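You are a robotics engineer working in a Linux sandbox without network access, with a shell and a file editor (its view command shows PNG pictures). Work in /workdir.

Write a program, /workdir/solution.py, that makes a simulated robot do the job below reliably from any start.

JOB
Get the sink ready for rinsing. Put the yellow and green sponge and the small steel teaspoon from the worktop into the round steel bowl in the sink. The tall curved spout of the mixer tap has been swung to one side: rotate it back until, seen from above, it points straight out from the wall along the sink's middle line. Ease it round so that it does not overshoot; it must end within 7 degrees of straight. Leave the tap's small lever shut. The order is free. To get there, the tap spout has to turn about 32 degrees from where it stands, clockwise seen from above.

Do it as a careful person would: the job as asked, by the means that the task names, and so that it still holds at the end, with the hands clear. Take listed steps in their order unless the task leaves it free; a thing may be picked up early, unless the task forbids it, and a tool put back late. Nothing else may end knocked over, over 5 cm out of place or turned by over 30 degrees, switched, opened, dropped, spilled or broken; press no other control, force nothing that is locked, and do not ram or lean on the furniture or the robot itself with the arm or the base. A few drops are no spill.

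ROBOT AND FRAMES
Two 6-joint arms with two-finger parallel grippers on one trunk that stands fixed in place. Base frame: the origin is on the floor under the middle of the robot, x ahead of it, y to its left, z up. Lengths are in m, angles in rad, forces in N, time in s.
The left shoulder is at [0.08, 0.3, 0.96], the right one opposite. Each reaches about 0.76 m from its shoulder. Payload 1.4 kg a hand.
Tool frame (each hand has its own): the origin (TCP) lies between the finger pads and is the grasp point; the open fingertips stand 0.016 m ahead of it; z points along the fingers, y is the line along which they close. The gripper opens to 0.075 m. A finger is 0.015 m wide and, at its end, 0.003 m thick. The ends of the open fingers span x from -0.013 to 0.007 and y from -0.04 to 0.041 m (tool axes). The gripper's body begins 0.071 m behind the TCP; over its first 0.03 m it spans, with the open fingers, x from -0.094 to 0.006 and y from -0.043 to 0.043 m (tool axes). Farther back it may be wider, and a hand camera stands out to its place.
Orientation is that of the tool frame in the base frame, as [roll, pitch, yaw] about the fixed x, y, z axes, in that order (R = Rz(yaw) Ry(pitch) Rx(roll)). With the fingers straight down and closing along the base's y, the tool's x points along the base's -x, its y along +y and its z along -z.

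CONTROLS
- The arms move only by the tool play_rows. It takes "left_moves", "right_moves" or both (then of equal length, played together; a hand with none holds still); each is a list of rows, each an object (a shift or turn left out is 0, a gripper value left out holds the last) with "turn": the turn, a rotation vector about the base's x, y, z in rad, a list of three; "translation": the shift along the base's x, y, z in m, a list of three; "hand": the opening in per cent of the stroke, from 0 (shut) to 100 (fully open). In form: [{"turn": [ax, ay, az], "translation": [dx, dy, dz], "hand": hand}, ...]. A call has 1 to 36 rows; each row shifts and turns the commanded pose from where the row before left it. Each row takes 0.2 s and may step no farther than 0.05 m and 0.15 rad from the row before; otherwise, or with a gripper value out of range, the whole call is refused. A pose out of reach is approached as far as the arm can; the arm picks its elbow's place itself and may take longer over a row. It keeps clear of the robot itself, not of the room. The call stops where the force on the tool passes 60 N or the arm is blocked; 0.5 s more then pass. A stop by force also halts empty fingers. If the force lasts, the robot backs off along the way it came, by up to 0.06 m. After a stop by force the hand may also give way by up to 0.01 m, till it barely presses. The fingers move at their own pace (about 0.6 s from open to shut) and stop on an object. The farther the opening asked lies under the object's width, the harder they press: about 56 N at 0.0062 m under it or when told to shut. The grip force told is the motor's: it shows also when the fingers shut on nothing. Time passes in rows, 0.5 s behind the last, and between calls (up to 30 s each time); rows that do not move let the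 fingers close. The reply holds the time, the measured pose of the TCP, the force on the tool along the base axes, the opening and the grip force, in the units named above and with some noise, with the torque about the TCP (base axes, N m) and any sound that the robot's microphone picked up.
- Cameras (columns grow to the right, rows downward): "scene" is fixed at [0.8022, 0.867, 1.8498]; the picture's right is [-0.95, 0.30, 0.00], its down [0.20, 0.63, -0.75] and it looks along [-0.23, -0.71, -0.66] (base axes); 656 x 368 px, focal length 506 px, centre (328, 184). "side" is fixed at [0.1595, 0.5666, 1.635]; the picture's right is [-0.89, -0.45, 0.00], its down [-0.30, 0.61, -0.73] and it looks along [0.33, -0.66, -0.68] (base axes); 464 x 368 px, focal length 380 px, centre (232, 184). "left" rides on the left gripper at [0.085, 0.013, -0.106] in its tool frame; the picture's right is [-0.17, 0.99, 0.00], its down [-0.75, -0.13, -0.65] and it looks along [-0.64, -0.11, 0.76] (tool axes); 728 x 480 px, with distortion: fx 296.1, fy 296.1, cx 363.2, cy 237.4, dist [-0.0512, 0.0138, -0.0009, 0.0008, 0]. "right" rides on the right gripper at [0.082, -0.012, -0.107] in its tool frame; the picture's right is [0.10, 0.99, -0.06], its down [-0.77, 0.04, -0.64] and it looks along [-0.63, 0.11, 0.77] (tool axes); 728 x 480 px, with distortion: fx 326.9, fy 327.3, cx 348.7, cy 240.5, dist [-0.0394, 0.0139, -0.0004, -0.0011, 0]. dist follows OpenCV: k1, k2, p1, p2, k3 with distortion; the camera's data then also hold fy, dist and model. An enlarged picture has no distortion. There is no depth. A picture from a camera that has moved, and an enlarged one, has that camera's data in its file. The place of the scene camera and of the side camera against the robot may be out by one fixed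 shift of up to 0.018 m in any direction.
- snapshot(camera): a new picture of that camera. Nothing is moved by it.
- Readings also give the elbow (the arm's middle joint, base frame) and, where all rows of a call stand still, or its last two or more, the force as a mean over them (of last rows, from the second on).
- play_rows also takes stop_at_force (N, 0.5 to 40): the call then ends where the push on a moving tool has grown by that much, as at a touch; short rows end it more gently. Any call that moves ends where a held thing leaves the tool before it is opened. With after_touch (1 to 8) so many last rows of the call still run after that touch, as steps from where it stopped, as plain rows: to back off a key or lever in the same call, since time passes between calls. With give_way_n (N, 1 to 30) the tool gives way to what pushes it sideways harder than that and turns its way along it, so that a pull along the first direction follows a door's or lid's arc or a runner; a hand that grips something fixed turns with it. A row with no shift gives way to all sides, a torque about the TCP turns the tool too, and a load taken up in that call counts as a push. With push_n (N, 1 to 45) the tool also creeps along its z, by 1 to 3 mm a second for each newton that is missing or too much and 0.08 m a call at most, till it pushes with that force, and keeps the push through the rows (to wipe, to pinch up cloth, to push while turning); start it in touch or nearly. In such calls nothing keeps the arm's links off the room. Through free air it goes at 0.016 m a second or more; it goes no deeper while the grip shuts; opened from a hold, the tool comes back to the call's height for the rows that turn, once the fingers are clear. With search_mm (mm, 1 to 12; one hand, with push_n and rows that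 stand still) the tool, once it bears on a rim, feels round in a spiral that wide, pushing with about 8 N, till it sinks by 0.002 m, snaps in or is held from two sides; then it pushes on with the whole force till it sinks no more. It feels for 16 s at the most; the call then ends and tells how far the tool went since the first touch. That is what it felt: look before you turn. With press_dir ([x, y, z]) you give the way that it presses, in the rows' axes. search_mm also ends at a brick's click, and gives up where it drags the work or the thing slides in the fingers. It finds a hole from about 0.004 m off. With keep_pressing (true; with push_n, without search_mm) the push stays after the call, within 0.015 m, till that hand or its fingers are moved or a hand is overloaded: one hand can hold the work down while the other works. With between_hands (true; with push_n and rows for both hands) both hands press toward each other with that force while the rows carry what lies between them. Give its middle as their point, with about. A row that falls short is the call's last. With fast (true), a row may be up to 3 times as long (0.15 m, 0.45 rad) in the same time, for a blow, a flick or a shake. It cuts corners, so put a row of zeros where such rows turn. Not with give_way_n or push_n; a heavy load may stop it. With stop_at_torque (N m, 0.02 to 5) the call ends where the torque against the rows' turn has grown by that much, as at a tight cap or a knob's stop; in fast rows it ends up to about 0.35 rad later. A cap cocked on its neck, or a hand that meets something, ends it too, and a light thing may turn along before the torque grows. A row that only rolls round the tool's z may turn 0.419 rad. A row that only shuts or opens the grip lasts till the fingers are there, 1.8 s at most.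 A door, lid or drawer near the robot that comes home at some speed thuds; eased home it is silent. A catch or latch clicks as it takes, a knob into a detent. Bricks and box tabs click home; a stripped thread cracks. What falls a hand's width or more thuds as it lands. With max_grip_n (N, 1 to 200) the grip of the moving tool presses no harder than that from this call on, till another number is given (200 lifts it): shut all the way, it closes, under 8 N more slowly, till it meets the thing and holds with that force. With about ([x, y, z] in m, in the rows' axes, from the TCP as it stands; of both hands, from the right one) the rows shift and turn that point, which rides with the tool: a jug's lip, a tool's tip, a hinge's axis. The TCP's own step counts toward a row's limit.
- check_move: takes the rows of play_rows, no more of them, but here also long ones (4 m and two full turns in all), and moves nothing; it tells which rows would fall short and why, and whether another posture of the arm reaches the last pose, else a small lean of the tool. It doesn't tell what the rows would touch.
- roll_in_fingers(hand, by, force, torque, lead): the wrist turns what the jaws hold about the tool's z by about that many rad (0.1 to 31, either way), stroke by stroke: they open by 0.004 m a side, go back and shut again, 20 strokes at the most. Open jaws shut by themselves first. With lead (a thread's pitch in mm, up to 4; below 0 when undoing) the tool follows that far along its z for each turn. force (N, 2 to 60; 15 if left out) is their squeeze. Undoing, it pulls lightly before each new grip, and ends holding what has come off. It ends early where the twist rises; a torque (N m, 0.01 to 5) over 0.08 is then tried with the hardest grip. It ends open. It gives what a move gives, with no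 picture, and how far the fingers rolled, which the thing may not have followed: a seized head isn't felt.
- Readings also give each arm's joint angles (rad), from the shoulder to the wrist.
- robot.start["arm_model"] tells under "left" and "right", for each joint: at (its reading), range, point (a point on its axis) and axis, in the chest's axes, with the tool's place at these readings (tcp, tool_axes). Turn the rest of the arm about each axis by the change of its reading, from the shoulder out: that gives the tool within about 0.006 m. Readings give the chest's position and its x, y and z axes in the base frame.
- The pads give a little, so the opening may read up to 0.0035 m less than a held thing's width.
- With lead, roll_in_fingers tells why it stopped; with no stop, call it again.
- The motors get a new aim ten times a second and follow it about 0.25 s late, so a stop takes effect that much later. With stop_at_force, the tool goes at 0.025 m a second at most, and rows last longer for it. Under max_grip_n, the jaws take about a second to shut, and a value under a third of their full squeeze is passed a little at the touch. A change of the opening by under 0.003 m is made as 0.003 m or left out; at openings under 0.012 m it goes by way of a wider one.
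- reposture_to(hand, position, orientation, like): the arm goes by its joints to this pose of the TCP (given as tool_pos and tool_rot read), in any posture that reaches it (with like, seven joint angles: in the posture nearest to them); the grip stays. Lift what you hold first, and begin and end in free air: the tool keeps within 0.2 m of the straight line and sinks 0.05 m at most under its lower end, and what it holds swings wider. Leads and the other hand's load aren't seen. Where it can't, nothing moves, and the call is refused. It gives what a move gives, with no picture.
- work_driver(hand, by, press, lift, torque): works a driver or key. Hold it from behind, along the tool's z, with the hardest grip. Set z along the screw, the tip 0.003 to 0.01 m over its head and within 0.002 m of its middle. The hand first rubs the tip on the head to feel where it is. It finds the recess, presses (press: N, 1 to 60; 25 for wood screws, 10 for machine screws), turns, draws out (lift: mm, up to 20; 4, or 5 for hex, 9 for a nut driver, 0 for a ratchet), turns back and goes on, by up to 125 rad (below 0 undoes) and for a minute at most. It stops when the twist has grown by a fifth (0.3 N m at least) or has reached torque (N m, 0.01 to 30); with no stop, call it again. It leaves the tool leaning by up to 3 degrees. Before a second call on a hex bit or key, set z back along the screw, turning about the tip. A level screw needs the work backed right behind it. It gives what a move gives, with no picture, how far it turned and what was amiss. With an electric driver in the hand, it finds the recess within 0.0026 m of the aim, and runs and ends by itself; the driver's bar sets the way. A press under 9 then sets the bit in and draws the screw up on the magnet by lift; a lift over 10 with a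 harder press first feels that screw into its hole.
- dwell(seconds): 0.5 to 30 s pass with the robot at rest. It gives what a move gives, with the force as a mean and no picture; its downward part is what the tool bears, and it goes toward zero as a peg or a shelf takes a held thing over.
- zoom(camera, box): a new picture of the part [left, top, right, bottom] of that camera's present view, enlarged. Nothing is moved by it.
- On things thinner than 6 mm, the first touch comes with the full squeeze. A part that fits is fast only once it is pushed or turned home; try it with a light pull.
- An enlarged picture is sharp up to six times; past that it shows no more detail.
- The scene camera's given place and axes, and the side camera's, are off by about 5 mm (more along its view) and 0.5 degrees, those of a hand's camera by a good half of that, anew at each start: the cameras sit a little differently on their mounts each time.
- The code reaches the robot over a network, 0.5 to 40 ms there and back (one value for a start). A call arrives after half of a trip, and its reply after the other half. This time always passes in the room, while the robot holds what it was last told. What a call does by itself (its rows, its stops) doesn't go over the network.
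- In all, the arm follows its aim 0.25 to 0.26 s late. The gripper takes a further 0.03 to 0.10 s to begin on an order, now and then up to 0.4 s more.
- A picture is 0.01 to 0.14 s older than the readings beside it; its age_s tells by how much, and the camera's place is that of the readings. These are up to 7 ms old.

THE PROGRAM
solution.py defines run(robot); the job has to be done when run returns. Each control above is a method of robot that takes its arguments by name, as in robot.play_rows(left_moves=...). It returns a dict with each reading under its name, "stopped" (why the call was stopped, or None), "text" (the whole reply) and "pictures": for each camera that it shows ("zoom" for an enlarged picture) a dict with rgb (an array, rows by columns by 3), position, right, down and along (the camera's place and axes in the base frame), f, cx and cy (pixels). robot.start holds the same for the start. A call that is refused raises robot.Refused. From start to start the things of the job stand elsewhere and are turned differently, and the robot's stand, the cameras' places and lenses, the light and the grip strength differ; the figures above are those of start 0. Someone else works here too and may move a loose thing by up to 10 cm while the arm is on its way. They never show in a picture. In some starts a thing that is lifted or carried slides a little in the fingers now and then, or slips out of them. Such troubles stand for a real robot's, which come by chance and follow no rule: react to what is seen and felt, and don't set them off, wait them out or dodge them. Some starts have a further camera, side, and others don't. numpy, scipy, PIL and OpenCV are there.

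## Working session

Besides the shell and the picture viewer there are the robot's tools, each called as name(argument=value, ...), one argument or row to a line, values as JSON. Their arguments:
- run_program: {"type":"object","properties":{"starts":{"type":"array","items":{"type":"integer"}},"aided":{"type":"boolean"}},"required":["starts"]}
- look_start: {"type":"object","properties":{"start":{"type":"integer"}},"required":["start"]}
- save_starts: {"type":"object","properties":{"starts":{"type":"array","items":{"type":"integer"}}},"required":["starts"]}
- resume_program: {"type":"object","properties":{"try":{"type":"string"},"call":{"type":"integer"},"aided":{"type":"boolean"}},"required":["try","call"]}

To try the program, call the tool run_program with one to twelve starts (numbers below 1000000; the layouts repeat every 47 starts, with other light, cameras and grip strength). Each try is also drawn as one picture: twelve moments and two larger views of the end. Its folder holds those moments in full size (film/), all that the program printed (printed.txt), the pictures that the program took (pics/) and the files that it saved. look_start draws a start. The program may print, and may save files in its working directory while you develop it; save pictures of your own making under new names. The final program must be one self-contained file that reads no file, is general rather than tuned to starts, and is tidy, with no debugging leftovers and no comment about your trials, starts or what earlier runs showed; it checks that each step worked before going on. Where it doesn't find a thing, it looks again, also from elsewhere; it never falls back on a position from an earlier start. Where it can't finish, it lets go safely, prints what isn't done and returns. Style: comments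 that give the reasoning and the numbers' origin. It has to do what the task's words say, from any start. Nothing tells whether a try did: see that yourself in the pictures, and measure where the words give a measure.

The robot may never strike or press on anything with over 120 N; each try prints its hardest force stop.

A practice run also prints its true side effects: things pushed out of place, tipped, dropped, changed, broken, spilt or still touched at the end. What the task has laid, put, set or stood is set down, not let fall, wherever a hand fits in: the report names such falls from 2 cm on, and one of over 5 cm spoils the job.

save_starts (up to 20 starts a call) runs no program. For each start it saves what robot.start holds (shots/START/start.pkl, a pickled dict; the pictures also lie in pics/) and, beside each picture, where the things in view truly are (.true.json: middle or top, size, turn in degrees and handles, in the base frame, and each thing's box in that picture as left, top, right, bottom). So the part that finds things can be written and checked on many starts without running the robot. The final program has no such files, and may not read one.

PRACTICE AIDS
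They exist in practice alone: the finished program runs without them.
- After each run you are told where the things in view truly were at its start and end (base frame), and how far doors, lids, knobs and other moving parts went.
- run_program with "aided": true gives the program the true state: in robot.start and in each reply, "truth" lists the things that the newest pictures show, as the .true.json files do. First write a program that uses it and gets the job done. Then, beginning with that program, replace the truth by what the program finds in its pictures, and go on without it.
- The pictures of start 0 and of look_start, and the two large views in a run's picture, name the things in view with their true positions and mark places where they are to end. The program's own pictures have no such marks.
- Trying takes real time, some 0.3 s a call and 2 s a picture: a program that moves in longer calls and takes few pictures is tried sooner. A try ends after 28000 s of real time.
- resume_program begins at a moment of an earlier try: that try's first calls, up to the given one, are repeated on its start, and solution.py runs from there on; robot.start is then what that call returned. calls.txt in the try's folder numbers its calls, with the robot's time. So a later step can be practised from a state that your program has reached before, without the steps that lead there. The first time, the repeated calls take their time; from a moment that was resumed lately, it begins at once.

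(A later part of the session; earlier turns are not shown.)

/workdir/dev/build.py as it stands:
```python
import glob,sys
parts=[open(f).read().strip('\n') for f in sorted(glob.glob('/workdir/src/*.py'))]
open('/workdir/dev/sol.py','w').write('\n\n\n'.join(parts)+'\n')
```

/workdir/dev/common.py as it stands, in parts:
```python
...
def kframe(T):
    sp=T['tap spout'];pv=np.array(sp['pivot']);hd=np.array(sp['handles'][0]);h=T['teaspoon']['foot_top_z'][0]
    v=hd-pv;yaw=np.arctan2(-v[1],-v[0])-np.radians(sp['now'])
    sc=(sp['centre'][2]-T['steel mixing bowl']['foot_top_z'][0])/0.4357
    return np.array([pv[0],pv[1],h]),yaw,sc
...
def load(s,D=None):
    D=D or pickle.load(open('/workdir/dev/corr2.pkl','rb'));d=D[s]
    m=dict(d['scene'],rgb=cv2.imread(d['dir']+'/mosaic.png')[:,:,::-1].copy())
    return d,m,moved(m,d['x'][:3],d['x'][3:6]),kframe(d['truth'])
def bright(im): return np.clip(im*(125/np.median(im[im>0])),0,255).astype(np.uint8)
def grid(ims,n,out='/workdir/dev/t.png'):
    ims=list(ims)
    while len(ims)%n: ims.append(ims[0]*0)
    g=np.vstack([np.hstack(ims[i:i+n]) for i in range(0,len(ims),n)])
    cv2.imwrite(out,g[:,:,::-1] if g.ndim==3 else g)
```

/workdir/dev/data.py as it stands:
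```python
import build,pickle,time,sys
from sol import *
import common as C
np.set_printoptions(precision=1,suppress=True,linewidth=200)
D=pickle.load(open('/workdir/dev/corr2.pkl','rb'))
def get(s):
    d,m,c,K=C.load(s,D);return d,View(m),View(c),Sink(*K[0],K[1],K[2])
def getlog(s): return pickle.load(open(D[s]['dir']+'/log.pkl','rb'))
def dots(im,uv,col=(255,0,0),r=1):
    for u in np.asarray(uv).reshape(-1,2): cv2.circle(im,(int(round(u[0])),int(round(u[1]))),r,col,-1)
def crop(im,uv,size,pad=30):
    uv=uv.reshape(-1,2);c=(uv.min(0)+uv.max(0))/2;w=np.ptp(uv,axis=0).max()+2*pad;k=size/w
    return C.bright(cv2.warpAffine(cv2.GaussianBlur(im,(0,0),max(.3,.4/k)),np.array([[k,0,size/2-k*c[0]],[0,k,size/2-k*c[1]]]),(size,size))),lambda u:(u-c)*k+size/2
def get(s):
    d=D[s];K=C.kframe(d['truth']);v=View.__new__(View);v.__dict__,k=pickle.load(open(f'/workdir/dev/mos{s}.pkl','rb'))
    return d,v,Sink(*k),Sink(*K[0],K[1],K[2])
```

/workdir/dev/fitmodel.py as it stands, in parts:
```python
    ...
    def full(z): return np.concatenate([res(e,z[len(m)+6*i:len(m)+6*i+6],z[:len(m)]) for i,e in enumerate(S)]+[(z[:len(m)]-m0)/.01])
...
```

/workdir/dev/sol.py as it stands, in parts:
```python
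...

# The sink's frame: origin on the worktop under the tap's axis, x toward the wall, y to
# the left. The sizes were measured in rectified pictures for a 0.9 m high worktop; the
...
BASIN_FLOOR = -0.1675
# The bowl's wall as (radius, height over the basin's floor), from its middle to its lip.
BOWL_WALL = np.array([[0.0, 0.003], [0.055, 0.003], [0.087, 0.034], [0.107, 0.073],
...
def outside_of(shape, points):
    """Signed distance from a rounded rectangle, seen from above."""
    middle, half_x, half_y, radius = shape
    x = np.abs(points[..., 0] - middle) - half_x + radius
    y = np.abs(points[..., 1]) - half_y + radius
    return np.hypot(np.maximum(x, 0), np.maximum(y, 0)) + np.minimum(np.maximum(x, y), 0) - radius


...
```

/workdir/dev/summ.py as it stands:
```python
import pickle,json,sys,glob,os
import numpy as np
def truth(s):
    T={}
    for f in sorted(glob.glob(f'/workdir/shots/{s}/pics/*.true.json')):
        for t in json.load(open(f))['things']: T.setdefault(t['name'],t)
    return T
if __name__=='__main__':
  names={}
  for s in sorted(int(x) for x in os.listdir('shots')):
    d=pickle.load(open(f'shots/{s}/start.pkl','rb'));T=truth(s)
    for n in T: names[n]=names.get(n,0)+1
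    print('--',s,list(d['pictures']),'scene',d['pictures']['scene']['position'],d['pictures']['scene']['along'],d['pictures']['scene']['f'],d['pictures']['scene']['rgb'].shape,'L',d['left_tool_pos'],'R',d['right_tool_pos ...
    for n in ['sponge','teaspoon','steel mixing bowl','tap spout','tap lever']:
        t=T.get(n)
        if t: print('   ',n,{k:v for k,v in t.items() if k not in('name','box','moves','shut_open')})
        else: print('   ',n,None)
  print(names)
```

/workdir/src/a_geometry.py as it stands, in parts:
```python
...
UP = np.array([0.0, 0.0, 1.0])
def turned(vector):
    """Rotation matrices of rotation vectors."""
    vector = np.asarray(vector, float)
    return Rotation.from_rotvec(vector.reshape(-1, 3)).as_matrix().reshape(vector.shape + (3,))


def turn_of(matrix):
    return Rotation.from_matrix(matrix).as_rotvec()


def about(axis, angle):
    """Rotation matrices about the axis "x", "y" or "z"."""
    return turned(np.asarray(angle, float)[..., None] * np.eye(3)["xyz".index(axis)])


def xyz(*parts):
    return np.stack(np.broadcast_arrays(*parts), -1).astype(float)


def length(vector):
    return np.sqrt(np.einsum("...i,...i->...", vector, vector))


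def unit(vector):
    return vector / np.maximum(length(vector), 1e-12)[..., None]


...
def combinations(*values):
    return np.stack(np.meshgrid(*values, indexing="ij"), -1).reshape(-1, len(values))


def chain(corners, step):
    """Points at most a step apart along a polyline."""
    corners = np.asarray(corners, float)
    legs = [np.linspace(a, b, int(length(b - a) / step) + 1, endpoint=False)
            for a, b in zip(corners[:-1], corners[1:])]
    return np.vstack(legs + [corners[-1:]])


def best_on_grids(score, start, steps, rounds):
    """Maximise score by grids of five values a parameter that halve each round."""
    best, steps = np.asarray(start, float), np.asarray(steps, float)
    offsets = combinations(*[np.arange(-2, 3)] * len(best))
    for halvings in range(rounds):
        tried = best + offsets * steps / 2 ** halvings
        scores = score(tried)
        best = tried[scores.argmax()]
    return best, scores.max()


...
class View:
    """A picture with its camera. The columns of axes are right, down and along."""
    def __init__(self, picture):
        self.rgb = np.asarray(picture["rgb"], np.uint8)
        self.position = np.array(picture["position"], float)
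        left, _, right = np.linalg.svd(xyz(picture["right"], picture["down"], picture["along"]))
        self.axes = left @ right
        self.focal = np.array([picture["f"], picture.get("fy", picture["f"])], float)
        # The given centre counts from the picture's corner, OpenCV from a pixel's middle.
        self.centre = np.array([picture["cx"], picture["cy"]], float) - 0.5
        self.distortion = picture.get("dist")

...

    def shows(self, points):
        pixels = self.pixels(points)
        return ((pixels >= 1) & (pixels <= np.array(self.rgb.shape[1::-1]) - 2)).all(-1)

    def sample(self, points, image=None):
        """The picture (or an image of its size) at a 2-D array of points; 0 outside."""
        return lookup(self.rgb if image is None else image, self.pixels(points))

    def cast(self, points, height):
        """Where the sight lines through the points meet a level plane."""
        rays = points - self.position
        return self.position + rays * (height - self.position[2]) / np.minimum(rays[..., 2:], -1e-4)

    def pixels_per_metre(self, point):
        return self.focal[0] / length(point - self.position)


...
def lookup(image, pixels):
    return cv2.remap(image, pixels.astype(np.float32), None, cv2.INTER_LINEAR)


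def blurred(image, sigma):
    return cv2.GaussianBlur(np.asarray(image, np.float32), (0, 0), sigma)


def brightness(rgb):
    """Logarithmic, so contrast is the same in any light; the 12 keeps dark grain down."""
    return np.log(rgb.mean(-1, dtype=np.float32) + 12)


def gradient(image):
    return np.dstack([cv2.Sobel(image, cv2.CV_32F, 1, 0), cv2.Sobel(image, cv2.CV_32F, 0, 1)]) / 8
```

View /workdir/dev/t.png

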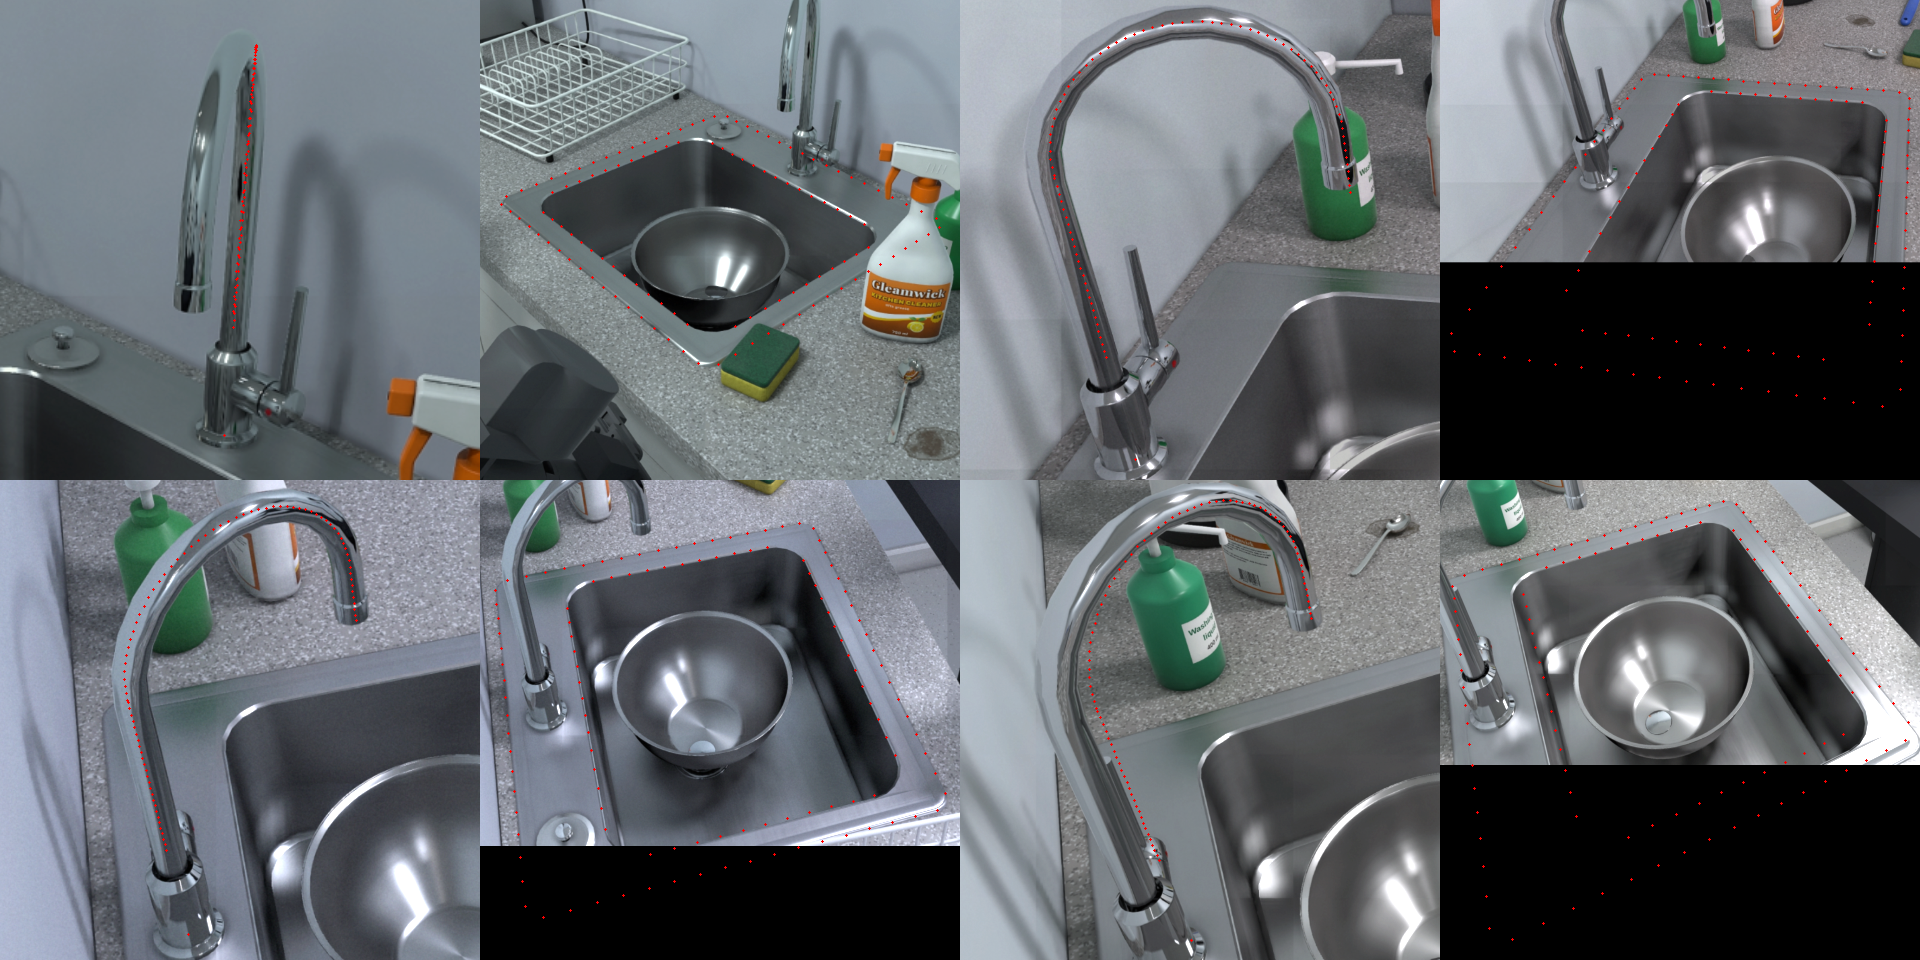

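```bash
cd /workdir && cp src/b_sink.py dev/b_sink_old.py && cat > src/b_sink.py <<'EOF'
# ------------------------------------------------------- sink, bowl and tap spout

# The sink's frame: origin on the worktop under the tap's axis, x toward the wall, y to
# the left. The sizes were measured in rectified pictures, for a 0.9 m high worktop. The
# whole kitchen may be some percent larger or smaller, so the frame has a scale as well.
# All finding is done in this frame, where the worktop is the plane z = 0.
WORKTOP_HEIGHT, WALL, FRONT_EDGE, SIDE_WALL = 0.9, 0.0705, -0.5415, -0.92
BASIN = (-0.2313, 0.1822, 0.2268, 0.045)      # middle in x, half sizes, corner radius
SINK_RIM = (-0.201, 0.25, 0.266, 0.018)
RIM_HEIGHT, BASIN_FLOOR = 0.002, -0.1675
# The bowl's wall as (radius, height over the basin's floor), from its middle to its lip.
BOWL_WALL = np.array([[0.0, 0.003], [0.055, 0.003], [0.087, 0.034], [0.107, 0.073],
                      [0.119, 0.1235], [0.1277, 0.124]])
# The spout: a riser, a half circle, and a short piece that points down.
SPOUT_REACH, SPOUT_BEND, SPOUT_MOUTH, SPOUT_RADIUS = 0.187, 0.2524, 0.2, 0.011


class Sink:
    """The place of the sink's frame in the base frame."""

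    def __init__(self, x, y, height, yaw, scale):
        self.numbers = np.array([x, y, height, yaw, scale])
        self.origin, self.axes, self.scale = self.numbers[:3], about("z", yaw), scale

    def to_base(self, points):
        return self.origin + self.scale * np.asarray(points, float) @ self.axes.T

    def from_base(self, points):
        return (points - self.origin) @ self.axes / self.scale


def sink_under(given, fitted):
    """The Sink that takes a camera's fitted pose to the one given in the base frame."""
    yaw = turn_of(given.axes @ fitted.axes.T)[2]
    scale = given.position[2] / (WORKTOP_HEIGHT + fitted.position[2])
    return Sink(*given.position - scale * about("z", yaw) @ fitted.position, yaw, scale)


def outside_of(shape, points):
    """Signed distance from a rounded rectangle, seen from above."""
    middle, half_x, half_y, radius = shape
    return corner_distance(np.abs(points[..., 0] - middle) - half_x + radius,
                           np.abs(points[..., 1]) - half_y + radius) - radius


def sink_edges():
    """Points and normals, 3 cm apart, on the straight edges of worktop, basin and rim."""
    lines = [[(x, -0.6, 0), (x, 0.3, 0)] for x in (WALL, FRONT_EDGE)]
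    for (middle, half_x, half_y, radius), z in ((BASIN, 0), (SINK_RIM, RIM_HEIGHT)):
        for side in (-1, 1):
            lines.append([(middle + side * half_x, end * (half_y - radius), z) for end in (-1, 1)])
            lines.append([(middle + end * (half_x - radius), side * half_y, z) for end in (-1, 1)])
    points = [chain(line, 0.03) for line in lines]
    normals = [np.tile(np.cross(UP, unit(row[-1] - row[0])), (len(row), 1)) for row in points]
    return np.vstack(points), np.vstack(normals)


def search_sink(view):
    """The view, roughly posed in the sink's frame: the sink's edges are slid over a top
    view of the room at every turn and size."""
    cell, reach = 0.006, 165
    ground = xyz(np.arange(-0.7, 2.2, cell)[None], np.arange(-1.8, 2.1, cell)[:, None],
                 WORKTOP_HEIGHT)
    slope = gradient(blurred(view.sample(ground, blurred(brightness(view.rgb), 0.8)), 0.7))
    slope *= ndimage.binary_erosion(view.shows(ground), iterations=4)[..., None]
    # An edge counts by its direction: a faint one (2 % a cell) nearly as much as a glaring one.
    slope /= np.sqrt((slope ** 2).sum(-1, keepdims=True) + 0.02 ** 2)
    points, normals = sink_edges()
    rows, columns = np.array(ground.shape[:2]) - 2 * reach
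    most, sink = -np.inf, None
    for yaw in np.radians(np.arange(-60, 61, 1.5)):
        axes = about("z", yaw).astype(np.float32)
        across_x = blurred((slope @ axes[:2, 0]) ** 4 - (slope @ axes[:2, 1]) ** 4, 0.7)
        for scale in np.arange(0.86, 1.2, 0.025):
            votes = np.zeros((rows, columns), np.float32)
            cells = np.rint(scale * points @ axes.T / cell).astype(int) + reach
            for (column, row, _), normal in zip(cells, normals):
                count = np.add if abs(normal[0]) > 0.5 else np.subtract
                count(votes, across_x[row:row + rows, column:column + columns], out=votes)
            _, top, _, (column, row) = cv2.minMaxLoc(votes)
            if top > most:
                most, sink = top, Sink(*ground[row + reach, column + reach], yaw, scale)
    return view.posed(sink.from_base(view.position), sink.axes.T @ view.axes)


def edge_profiles(view, image, points, normals, tangents, offsets):
    """The step in brightness across each edge piece at each offset; 0 where it is unseen."""
    strips = ((points[:, None] + normals[:, None] * offsets[:, None])[:, :, None]
              + tangents[:, None, None] * np.linspace(-0.014, 0.014, 29)[:, None])
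    values = view.sample(strips.reshape(len(points), -1, 3), image).reshape(strips.shape[:3])
    seen = ndimage.minimum_filter1d(values.min(2), 13, axis=1) > brightness(np.full(3, 0.5))
    # The mean along the edge cancels the worktop's speckle.
    return seen * np.abs(ndimage.gaussian_filter1d(values.mean(2), 1.5, axis=1, order=1))


def fit_camera(view):
    """A roughly posed, sharp view, posed exactly; and the share of edges that then agree."""
    image = brightness(view.rgb)
    points, normals = sink_edges()
    tangents = np.cross(normals, UP)

    # Wall, rim and basin run side by side, 2 to 4 cm apart: first sort out which is which.
    step = 0.0005
    offsets = np.arange(-0.12, 0.12, step)
    steps = edge_profiles(view, image, points, normals, tangents, offsets)
    votes = ndimage.gaussian_filter1d(ndimage.maximum_filter1d(steps / (steps + 0.02), 7), 2)
    shifts = combinations(*[np.arange(-0.04, 0.04, 0.002)] * 2, [0])
    most, rough = -np.inf, None
    for yaw, scale in combinations(np.arange(-0.03, 0.03, 0.004), np.arange(0.93, 1.07, 0.005)):
        moved = ((scale * points @ about("z", yaw).T - points) * normals).sum(-1)
        cells = np.rint((moved + shifts @ normals.T - offsets[0]) / step).astype(int)
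        scores = votes[np.arange(len(points)), cells].sum(-1)
        if scores.max() > most:
            most, rough = scores.max(), Sink(*shifts[scores.argmax()], yaw, scale)
    level = view = view.posed(rough.from_base(view.position), rough.axes.T @ view.axes)

    # The tap's riser joins in, since it pins the frame where the spout is measured.
    side = unit(np.cross(UP, view.position))
    for sign in (-1, 1):
        riser = xyz(0, 0, np.arange(0.11, SPOUT_BEND - 0.01, 0.015)) + sign * SPOUT_RADIUS * side
        points, normals, tangents = (np.vstack([old, new + 0 * riser]) for old, new in
                                     ((points, riser), (normals, side), (tangents, UP)))

    def posed(change):
        turn = turned(change[3:])
        return level.posed(turn @ level.position + change[:3], turn @ level.axes)

    change = np.zeros(6)
    for reach in (0.007, 0.005, 0.003, 0.003):
        offsets = np.arange(-reach, reach, 0.0003)
        steps = edge_profiles(view, image, points, normals, tangents, offsets)
        seen = steps.min(1) > 0
        found = view.pixels(points + normals * offsets[steps.argmax(1), None])
        along = unit(view.pixels(points + 0.001 * tangents) - view.pixels(points))
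        across = along[:, ::-1] * [1, -1] / view.pixels_per_metre(points)[:, None]

        def misses(guess):
            # A tilt of 0.5 degrees, the camera's stated error, weighs as a miss of 0.4 mm.
            gaps = ((posed(guess).pixels(points) - found) * across).sum(-1)
            return np.r_[gaps[seen], 0.045 * guess[3:5]]

        fit = least_squares(misses, change, loss="cauchy", f_scale=reach / 4, gtol=None)
        change, view = fit.x, posed(fit.x)
    return view, np.sum(np.abs(fit.fun) < 0.001) / max(seen.sum(), 60)
EOF
cat >> src/b_sink.py <<'EOF'


def edge_field(view, near, smoothing):
    """Edge directions, blurred over some metres at a point. 4 % contrast counts half."""
    sigma = max(smoothing * view.pixels_per_metre(near), 0.7)
    slope = gradient(blurred(brightness(view.rgb), sigma))
    return slope / np.sqrt((slope ** 2).sum(-1, keepdims=True) + (0.016 / sigma) ** 2)


def edge_support(view, field, points, tangents):
    """+1 where an edge of the picture runs along the tangent, -1 where it crosses it."""
    pixels = view.pixels(points)
    along = unit(view.pixels(points + 0.001 * tangents) - pixels)
    slope = lookup(field, pixels)
    return (slope ** 2).sum(-1) - 2 * (slope * along).sum(-1) ** 2


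def find_bowl(view):
    """The middle of the bowl's foot, from the ring of its lip; None if there is none."""
    spokes = ring(120)
    (inner, _), (outer, lip) = BOWL_WALL[-2:]

    def scorer(smoothing):
        field = edge_field(view, xyz(BASIN[0], 0, 0), smoothing)

        def score(places):
            middles = xyz(*places.T, BASIN_FLOOR + lip)[:, None]
            return sum(edge_support(view, field, middles + radius * spokes,
                                    np.cross(UP, spokes)).mean(1) for radius in (inner, outer)) / 2
        return score

    places = combinations(np.arange(-0.33, -0.13, 0.003), np.arange(-0.14, 0.14, 0.003))
    place, support = best_on_grids(scorer(0.001), places[scorer(0.002)(places).argmax()],
                                   [0.0015, 0.0015], 2)
    return xyz(*place, BASIN_FLOOR) if support > 0.2 else None
EOF
python3 - <<'EOF'
p='/workdir/src/a_geometry.py';s=open(p).read()
s=s.replace('''def best_on_grids(''','''def ring(count):
    """Level unit vectors all the way round."""
    angles = np.arange(count) * 2 * np.pi / count
    return xyz(np.cos(angles), np.sin(angles), 0)


def corner_distance(a, b):
    """Signed distance from a square corner, given the distances outside its two sides."""
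    return np.hypot(np.maximum(a, 0), np.maximum(b, 0)) + np.minimum(np.maximum(a, b), 0)


def best_on_grids(''')
open(p,'w').write(s)
EOF
cd dev && cat > t_sink.py <<'EOF'
from data import *
import os
TC=pickle.load(open('truecams.pkl','rb'))
R=pickle.load(open('rough.pkl','rb')) if os.path.exists('rough.pkl') else {}
def half(v,k):
    w=copy.copy(v);w.rgb=cv2.resize(v.rgb,None,fx=k,fy=k,interpolation=cv2.INTER_AREA);w.focal=v.focal*k;w.centre=(v.centre+.5)*k-.5;return w
F={}
for s in D:
    d,v,k,T=get(s)
    if s not in R:
        r=search_sink(View(getlog(s)['scene']));R[s]=(r.position,r.axes)
    t=time.time();f,ag=fit_camera(half(v,float(sys.argv[1])).posed(*R[s]));F[s]=(f.position,f.axes)
    k=sink_under(v,f);b=find_bowl(half(v,.5).posed(*F[s]))
    tv=v.posed(T.from_base(TC[s][0]),T.axes.T@TC[s][1])
    print(s,'%.2f'%ag,'cam',(f.position-tv.position)*1e3,np.degrees(turn_of(f.axes@tv.axes.T)).round(2)*10,'sink',(k.numbers-T.numbers)*1e3,'bowl',(b-T.from_base(np.array(d['truth']['steel mixing bowl']['centre'])))[:2]*1e3,'%.1fs'%(time.time()-t))
pickle.dump(R,open('rough.pkl','wb'));pickle.dump(F,open('fitted.pkl','wb'))
EOF
python3 t_sink.py 0.5
```

```text
0 0.84 cam [ 0.1  0.3 -1.1] [-0.4  0.  -0.1] sink [11.4 -5.6  4.   2.4  0.8] bowl [0.9 2.8] 1.6s
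4 0.84 cam [ 0.5  1.2 -1.2] [-0.1 -0.2 -0.1] sink [ 8.   5.7 -4.   1.4 -5.9] bowl [-0.9 -2. ] 1.5s
7 0.87 cam [ 4.1 -4.   1.6] [ 2.4  2.4 -0. ] sink [-8.2 16.2 -5.8 -1.2 -2.9] bowl [-0.1  1.3] 1.4s
8 0.88 cam [ 2.7 -1.8  1.6] [0.5 1.8 0.2] sink [-9.4  1.7  7.9  2.4 -4.1] bowl [-1.3  0.3] 1.5s
1 0.82 cam [ 1.5 -2.3 -0.5] [0.9 1.1 0.1] sink [-3.2 -8.2  7.7  2.  -4. ] bowl [-0.4  0.3] 1.4s
13 0.82 cam [-13.3 -31.1 -19.5] [ 2.5 -3.2 -4.8] sink [2.8 7.1 0.3 2.7 6.4] bowl [1.8 0.8] 1.5s
15 0.85 cam [ 2.1 -0.4 -0.8] [-0.3  1.2 -0.2] sink [-2.5  1.6 -1.1  9.5  4. ] bowl [0.1 1.6] 1.4s
17 0.77 cam [ 3.6  0.1 -8.5] [ 2.5 -0.9  1.1] sink [ 3.4  4.3 10.2 -1.9  2. ] bowl [ 0.3 -3.5] 1.5s
19 0.76 cam [ 1.7 -2.8 -6.3] [ 2.5 -0.9  1.4] sink [-9.4  5.5 10.7 -0.4 -2.2] bowl [-1.4 -2.1] 1.5s
2 0.83 cam [ 0.5 -0.3  1.4] [0.3 0.7 0. ] sink [-7.9 -6.5  3.6 -3.5  4.8] bowl [-2.1  1.7] 1.4s
20 0.83 cam [-0.1  0.2 -0.8] [-0.2 -0.4 -0.2] sink [-6.  -4.7 -1.2  5.5 -3.5] bowl [-0.9  3.9] 1.3s
22 0.74 cam [ 0.6 -1.4  1. ] [0.6 0.5 0.4] sink [ 1.3 10.7  4.2 18.   5.8] bowl [0.5 0.3] 1.4s
23 0.89 cam [ 0.6 -0.  -0.2] [-0.1  0.2 -0.2] sink [-7.6  7.8 -1.4 -1.7 -3.8] bowl [-0.2  4.1] 1.4s
25 0.82 cam [ 1.5  0.2 -0.6] [0.2 0.6 0.5] sink [  1.8 -11.2   4.    5.7  -6.6] bowl [ 0.9 -2.9] 1.4s
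27 0.90 cam [ 0.4  1.1 -2.4] [-0.9  0.1 -0.1] sink [ 0.7 -5.4  7.3  6.8 -2.2] bowl [-1.4  2.8] 1.5s
5 0.90 cam [ 0.2  0.4 -0.8] [-0.4  0.2  0. ] sink [  1.4 -14.8  -0.3  -6.7   3.5] bowl [0.3 4.2] 1.4s
```

```bash
cd /workdir/dev && cat > o6.py <<'EOF'
from summ import truth
import common as C,numpy as np
np.set_printoptions(precision=4,suppress=True,linewidth=220)
print(truth(0)['teaspoon'],truth(0)['tap spout'],list(truth(0)))
for s in range(30):
    T=truth(s)
    try: K=C.kframe(T)
    except KeyError as e: print(s,e);continue
    print(s,'%.3f'%K[2],*[np.array(T[n]['size'])/K[2] for n in('sponge','teaspoon','steel mixing bowl','tap spout')],[k for n in('sponge','teaspoon') for k in T[n] if k not in truth(0)[n]])
EOF
python3 o6.py
```

```text
{'name': 'teaspoon', 'centre': [0.457, -0.398, 0.894], 'size': [0.136, 0.028, 0.014], 'yaw': -9.0, 'tilt': 0, 'foot_top_z': [0.887, 0.901], 'handles': [[0.438, -0.395, 0.893]]} {'name': 'tap spout', 'centre': [0.766, 0.098, 1.152], 'handles': [[0.672, 0.043, 1.116]], 'moves': 'turns', 'axis': [0.0, 0.0, 1.0], 'pivot': [0.832, 0.136, 0.977], 'now': 32.0, 'shut_open': [0.0, 60.0]} ['sponge', 'steel mixing bowl', 'teaspoon', 'tap spout', 'dish brush', 'top drawer', 'plug', 'kettle switch', 'dish rack', 'second drawer', 'kettle base cord', 'tap lever', 'kettle base', 'kettle', 'kettle base plug']Traceback (most recent call last):
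  File "/workdir/dev/o6.py", line 9, in <module>
    print(s,'%.3f'%K[2],*[np.array(T[n]['size'])/K[2] for n in('sponge','teaspoon','steel mixing bowl','tap spout')],[k for n in('sponge','teaspoon') for k in T[n] if k not in truth(0)[n]])
                                   ~~~~^^^^^^^^
KeyError: 'size'
```

```bash
cd /workdir/dev && sed -i "s/,'steel mixing bowl','tap spout')\]/,'steel mixing bowl')]/; s/^print(truth.*//; s/\[k for n in.*/T['sponge']['tilt'],T['teaspoon']['tilt'])/" o6.py && python3 o6.py
```

```text
Traceback (most recent call last):
  File "/workdir/dev/o6.py", line 9, in <module>
    print(s,'%.3f'%K[2],*[np.array(T[n]['size'])/K[2] for n in('sponge','teaspoon','steel mixing bowl')],T['sponge']['tilt'],T['teaspoon']['tilt'])
                                   ~~~~^^^^^^^^
KeyError: 'size'
```

```bash
cd /workdir/dev && sed -i "s/np.array(T\[n\]\['size'\])/np.array(T[n].get('size',[T[n].get('diameter',0),np.ptp(T[n]['foot_top_z'])]))/; s/\['tilt'\]/.get('tilt')/g" o6.py && python3 o6.py; python3 -c "
from summ import truth
print(truth(0)['steel mixing bowl'])"
```

```text
{'name': 'steel mixing bowl', 'centre': [0.617, 0.104, 0.782], 'size': [0.253, 0.249, 0.122], 'yaw': -43.0, 'tilt': 0, 'foot_top_z': [0.721, 0.843], 'box': [-8, 211, 310, 423]}Traceback (most recent call last):
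  File "/workdir/dev/o6.py", line 9, in <module>
    print(s,'%.3f'%K[2],*[np.array(T[n].get('size',[T[n].get('diameter',0),np.ptp(T[n]['foot_top_z'])]))/K[2] for n in('sponge','teaspoon','steel mixing bowl')],T['sponge'].get('tilt'),T['teaspoon'].get('tilt'))
                                                                                  ~~~~^^^^^^^^^^^^^^
KeyError: 'foot_top_z'
```

```bash
cd /workdir/dev && cat > o6.py <<'EOF'
from summ import truth
import common as C,numpy as np
np.set_printoptions(precision=4,suppress=True,linewidth=220)
print(truth(0)['sponge'])
for s in range(30):
    T=truth(s)
    try: K=C.kframe(T)
    except KeyError as e: print(s,e);continue
    print(s,'%.3f'%K[2],*[np.array(T[n]['size'])/K[2] for n in('teaspoon','steel mixing bowl')],T['teaspoon']['tilt'],'%.4f'%((T['sponge']['centre'][2]-K[0][2])/K[2]),{k:v for k,v in T['sponge'].items() if k not in('name','centre','box')})
EOF
python3 o6.py | cut -c1-200
```

```text
{'name': 'sponge', 'centre': [0.422, -0.247, 0.903], 'corners': [[0.472, -0.263, 0.89], [0.419, -0.194, 0.903], [0.373, -0.23, 0.89], [0.427, -0.299, 0.89]], 'top_z': 0.918}
0 0.989 [0.1375 0.0283 0.0142] [0.2558 0.2517 0.1233] 0 0.0162 {'corners': [[0.472, -0.263, 0.89], [0.419, -0.194, 0.903], [0.373, -0.23, 0.89], [0.427, -0.299, 0.89]], 'top_z': 0.918}
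1 0.992 [0.1372 0.0282 0.0141] [0.2562 0.2521 0.123 ] 0 0.0161 {'corners': [[0.45, -0.199, 0.884], [0.407, -0.159, 0.898], [0.347, -0.222, 0.909], [0.389, -0.262, 0.884]], 'top_z': 0.912}
2 0.989 [0.1375 0.0283 0.0142] [0.2558 0.2527 0.1233] 0 0.0162 {'corners': [[0.535, -0.154, 0.894], [0.471, -0.095, 0.894], [0.432, -0.138, 0.894], [0.496, -0.197, 0.907]], 'top_z': 0.922}
3 1.040 [0.1375 0.0279 0.0144] [0.2558 0.252  0.1231] 0 0.0164 {'corners': [[0.509, -0.124, 0.943], [0.417, -0.127, 0.957], [0.419, -0.188, 0.943], [0.511, -0.185, 0.943]], 'top_z': 0.973}
4 0.989 [0.1375 0.0283 0.0142] [0.2558 0.2517 0.1233] 0 0.0162 {'corners': [[0.588, -0.099, 0.917], [0.566, -0.045, 0.906], [0.486, -0.078, 0.892], [0.508, -0.132, 0.906]], 'top_z': 0.92}
5 0.996 [0.1375 0.0281 0.0141] [0.256  0.252  0.1235] 0 0.0161 {'corners': [[0.46, -0.118, 0.903], [0.421, -0.074, 0.903], [0.356, -0.133, 0.928], [0.395, -0.177, 0.903]], 'top_z': 0.931}
6 0.994 [0.1368 0.0282 0.0141] [0.2556 0.2516 0.1228] 0 0.0151 {'corners': [[0.522, -0.096, 0.904], [0.451, -0.045, 0.916], [0.417, -0.093, 0.891], [0.488, -0.144, 0.891]], 'top_z': 0.919}
7 1.042 [0.1372 0.0278 0.0144] [0.2562 0.2524 0.1228] 0 0.0163 {'corners': [[0.446, 0.07, 0.971], [0.358, 0.098, 0.959], [0.34, 0.039, 0.971], [0.427, 0.012, 0.945]], 'top_z': 0.974}
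8 1.035 [0.1372 0.028  0.0135] [0.256  0.2521 0.1237] 0 0.0164 {'corners': [[0.649, 0.098, 0.95], [0.596, 0.129, 0.938], [0.551, 0.049, 0.923], [0.604, 0.019, 0.938]], 'top_z': 0.953}
9 0.985 [0.1381 0.0284 0.0142] [0.257  0.2529 0.1229] 0 0.0152 {'corners': [[0.459, -0.27, 0.886], [0.43, -0.188, 0.886], [0.375, -0.208, 0.886], [0.404, -0.289, 0.899]], 'top_z': 0.914}
10 1.035 [0.1372 0.028  0.0135] [0.256  0.2521 0.1237] 0 0.0164 {'corners': [[0.51, 0.034, 0.936], [0.477, 0.086, 0.936], [0.4, 0.036, 0.963], [0.433, -0.015, 0.936]], 'top_z': 0.966}
11 1.042 [0.1372 0.0278 0.0144] [0.2562 0.2524 0.1228] 0 0.0154 {'corners': [[0.54, -0.21, 0.94], [0.474, -0.146, 0.954], [0.431, -0.19, 0.94], [0.497, -0.254, 0.94]], 'top_z': 0.969}
12 1.037 [0.1378 0.028  0.0135] [0.2564 0.2526 0.1234] 0 0.0154 {'corners': [[0.555, -0.201, 0.939], [0.507, -0.123, 0.953], [0.455, -0.154, 0.939], [0.502, -0.233, 0.939]], 'top_z': 0.968}
13 0.998 [0.1372 0.028  0.014 ] [0.2564 0.2524 0.1232] 0 0.0160 {'corners': [[0.462, -0.266, 0.907], [0.449, -0.208, 0.907], [0.363, -0.227, 0.921], [0.376, -0.285, 0.907]], 'top_z': 0.936}
14 1.017 [0.1377 0.0285 0.0138] [0.2557 0.2518 0.1229] 0 0.0167 {'corners': [[0.443, -0.14, 0.914], [0.353, -0.146, 0.928], [0.357, -0.206, 0.914], [0.446, -0.2, 0.914]], 'top_z': 0.943}
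15 0.992 [0.1372 0.0282 0.0141] [0.2562 0.2521 0.123 ] 0 0.0161 {'corners': [[0.508, -0.17, 0.9], [0.488, -0.085, 0.9], [0.431, -0.098, 0.9], [0.451, -0.183, 0.925]], 'top_z': 0.928}
16 0.994 [0.1379 0.0282 0.0141] [0.2556 0.2526 0.1228] 0 0.0161 {'corners': [[0.469, -0.283, 0.914], [0.444, -0.23, 0.902], [0.364, -0.268, 0.889], [0.39, -0.32, 0.902]], 'top_z': 0.917}
17 0.992 [0.1372 0.0282 0.0141] [0.2562 0.2521 0.123 ] 0 0.0161 {'corners': [[0.54, -0.117, 0.887], [0.454, -0.099, 0.901], [0.442, -0.156, 0.887], [0.528, -0.174, 0.887]], 'top_z': 0.915}
18 1.014 [0.138  0.0286 0.0138] [0.2563 0.2524 0.1232] 0 0.0158 {'corners': [[0.46, -0.09, 0.906], [0.401, -0.081, 0.906], [0.387, -0.17, 0.932], [0.447, -0.178, 0.906]], 'top_z': 0.935}
19 1.037 [0.1369 0.028  0.0135] [0.2554 0.2516 0.1234] 0 0.0154 {'corners': [[0.484, -0.129, 0.924], [0.476, -0.038, 0.924], [0.415, -0.044, 0.938], [0.424, -0.135, 0.951]], 'top_z': 0.953}
20 1.014 [0.138  0.0286 0.0138] [0.2563 0.2524 0.1232] 0 0.0158 {'corners': [[0.424, -0.227, 0.94], [0.368, -0.207, 0.928], [0.337, -0.291, 0.914], [0.394, -0.312, 0.928]], 'top_z': 0.943}
21 1.033 [0.1375 0.0281 0.0136] [0.2566 0.2527 0.123 ] 0 0.0165 {'corners': [[0.6, -0.167, 0.932], [0.563, -0.119, 0.932], [0.491, -0.175, 0.959], [0.528, -0.223, 0.932]], 'top_z': 0.961}
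22 1.014 [0.138  0.0286 0.0138] [0.2563 0.2524 0.1232] 0 0.0158 {'corners': [[0.527, 0.073, 0.917], [0.481, 0.151, 0.917], [0.43, 0.12, 0.917], [0.475, 0.043, 0.943]], 'top_z': 0.945}
23 1.017 [0.1377 0.0285 0.0138] [0.2557 0.2518 0.1229] 0 0.0167 {'corners': [[0.42, -0.261, 0.917], [0.419, -0.201, 0.917], [0.329, -0.203, 0.93], [0.33, -0.263, 0.917]], 'top_z': 0.945}
24 1.047 [0.1376 0.0287 0.0143] [0.2561 0.2522 0.1233] 0 0.0162 {'corners': [[0.441, -0.228, 0.939], [0.391, -0.15, 0.939], [0.339, -0.183, 0.939], [0.388, -0.261, 0.965]], 'top_z': 0.968}
25 1.014 [0.138  0.0286 0.0138] [0.2563 0.2524 0.1232] 0 0.0158 {'corners': [[0.492, -0.159, 0.906], [0.45, -0.116, 0.906], [0.386, -0.178, 0.92], [0.427, -0.221, 0.906]], 'top_z': 0.935}
26 0.994 [0.1379 0.0282 0.0141] [0.2556 0.2526 0.1228] 0 0.0161 {'corners': [[0.453, -0.164, 0.899], [0.398, -0.145, 0.899], [0.368, -0.228, 0.922], [0.423, -0.248, 0.922]], 'top_z': 0.927}
27 0.989 [0.1375 0.0283 0.0142] [0.2558 0.2527 0.1233] 0 0.0162 {'corners': [[0.517, -0.299, 0.884], [0.478, -0.255, 0.897], [0.412, -0.313, 0.909], [0.451, -0.357, 0.884]], 'top_z': 0.912}
28 1.042 [0.1372 0.0278 0.0144] [0.2562 0.2524 0.1228] 0 0.0154 {'corners': [[0.472, -0.13, 0.959], [0.454, -0.04, 0.971], [0.393, -0.052, 0.945], [0.412, -0.142, 0.945]], 'top_z': 0.974}
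29 0.989 [0.1375 0.0283 0.0142] [0.2558 0.2527 0.1233] 0 0.0162 {'corners': [[0.558, -0.084, 0.886], [0.502, -0.065, 0.886], [0.474, -0.148, 0.899], [0.529, -0.167, 0.886]], 'top_z': 0.914}
```

```bash
cd /workdir && python3 - <<'EOF'
p='/workdir/src/a_geometry.py';s=open(p).read()
a=s.index('        self.distortion = picture.get("dist")');b=s.index('    def shows(')
s=s[:a]+'''        if picture.get("dist") is not None:
            self.rgb = cv2.undistort(self.rgb, self.matrix(), np.array(picture["dist"], float))

    def matrix(self):
        return np.vstack([np.column_stack([np.diag(self.focal), self.centre]), UP])

    def posed(self, position, axes):
        view = copy.copy(self)
        view.position, view.axes = position, axes
        return view

    def pixels(self, points):
        seen = (points - self.position) @ self.axes
        slopes = seen[..., :2] / np.maximum(seen[..., 2:], 1e-4)
        return np.clip(slopes, -3, 3) * self.focal + self.centre

'''+s[b:]
s=s.replace('''    def cast(self, points, height):''','''    def from_above(self, corner, shape, cell, height=0.0):
        """The picture laid on a level plane, rows along x and columns along y; 0 outside."""
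        plane = np.column_stack([[0, cell, 0], [cell, 0, 0], xyz(*corner, height) - self.position])
        warp = self.matrix() @ self.axes.T @ plane
        top = cv2.warpPerspective(self.rgb, warp, tuple(int(size) for size in shape[::-1]),
                                  flags=cv2.INTER_LINEAR | cv2.WARP_INVERSE_MAP)
        rows, columns = np.ogrid[:shape[0], :shape[1]]
        top[warp[2, 0] * columns + warp[2, 1] * rows + warp[2, 2] <= 0] = 0
        return top

    def cast(self, points, height):''')
open(p,'w').write(s)
EOF
cd dev && cat >> data.py <<'EOF'
FIT=pickle.load(open('/workdir/dev/fitted.pkl','rb'))
def getk(s):
    d,v,k,T=get(s);return d,v.posed(*FIT[s]),T
def truthk(d,T):
    t=d['truth'];c=T.from_base(np.array(t['sponge']['corners']));e=[c[1]-c[0],c[2]-c[1]];e=max(e,key=lambda v:length(v[:2]))
    return dict(spoon=(T.from_base(np.array(t['teaspoon']['centre'])),np.radians(t['teaspoon']['yaw'])-T.numbers[3]),sponge=(T.from_base(np.array(t['sponge']['centre'])),np.arctan2(e[1],e[0])))
EOF
cat > o7.py <<'EOF'
from data import *
ims=[]
for s in D:
    d,v,T=getk(s);top=v.from_above((FRONT_EDGE,SIDE_WALL),(1020,2400),.0006)
    b=brightness(top);g=gradient(blurred(b,1.2));xx,xy,yy=[blurred(g[...,i]*g[...,j],5) for i,j in((0,0),(0,1),(1,1))]
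    t=np.sqrt(np.maximum((xx+yy)/2-np.hypot((xx-yy)/2,xy),0))
    ref=np.median(t[30:400,600:1050]);print(s,'%.4f'%ref,np.median(top[30:400,600:1050],(0,1)))
    a=cv2.resize(C.bright(top),None,fx=.2,fy=.2,interpolation=cv2.INTER_AREA)
    c=cv2.resize(cv2.applyColorMap(np.clip(t/ref*128,0,255).astype(np.uint8),cv2.COLORMAP_JET)[...,::-1],None,fx=.2,fy=.2,interpolation=cv2.INTER_AREA)
    ims+=[a,c]
C.grid(ims,4)
EOF
python3 o7.py
```

```text
0 0.0202 [82. 84. 89.]
4 0.0227 [ 96. 102. 102.]
7 0.0223 [87. 92. 88.]
8 0.0232 [117. 104. 100.]
1 0.0215 [92. 95. 86.]
13 0.0230 [106. 105. 103.]
15 0.0208 [96. 97. 94.]
17 0.0094 [34. 55. 36.]
19 0.0211 [107. 113. 110.]
2 0.0202 [ 98. 106. 103.]
20 0.0224 [97. 93. 94.]
22 0.0217 [108. 104. 109.]
23 0.0213 [77. 80. 72.]
25 0.0154 [118. 116. 107.]
27 0.0235 [112. 101.  98.]
5 0.0247 [87. 80. 71.]
```

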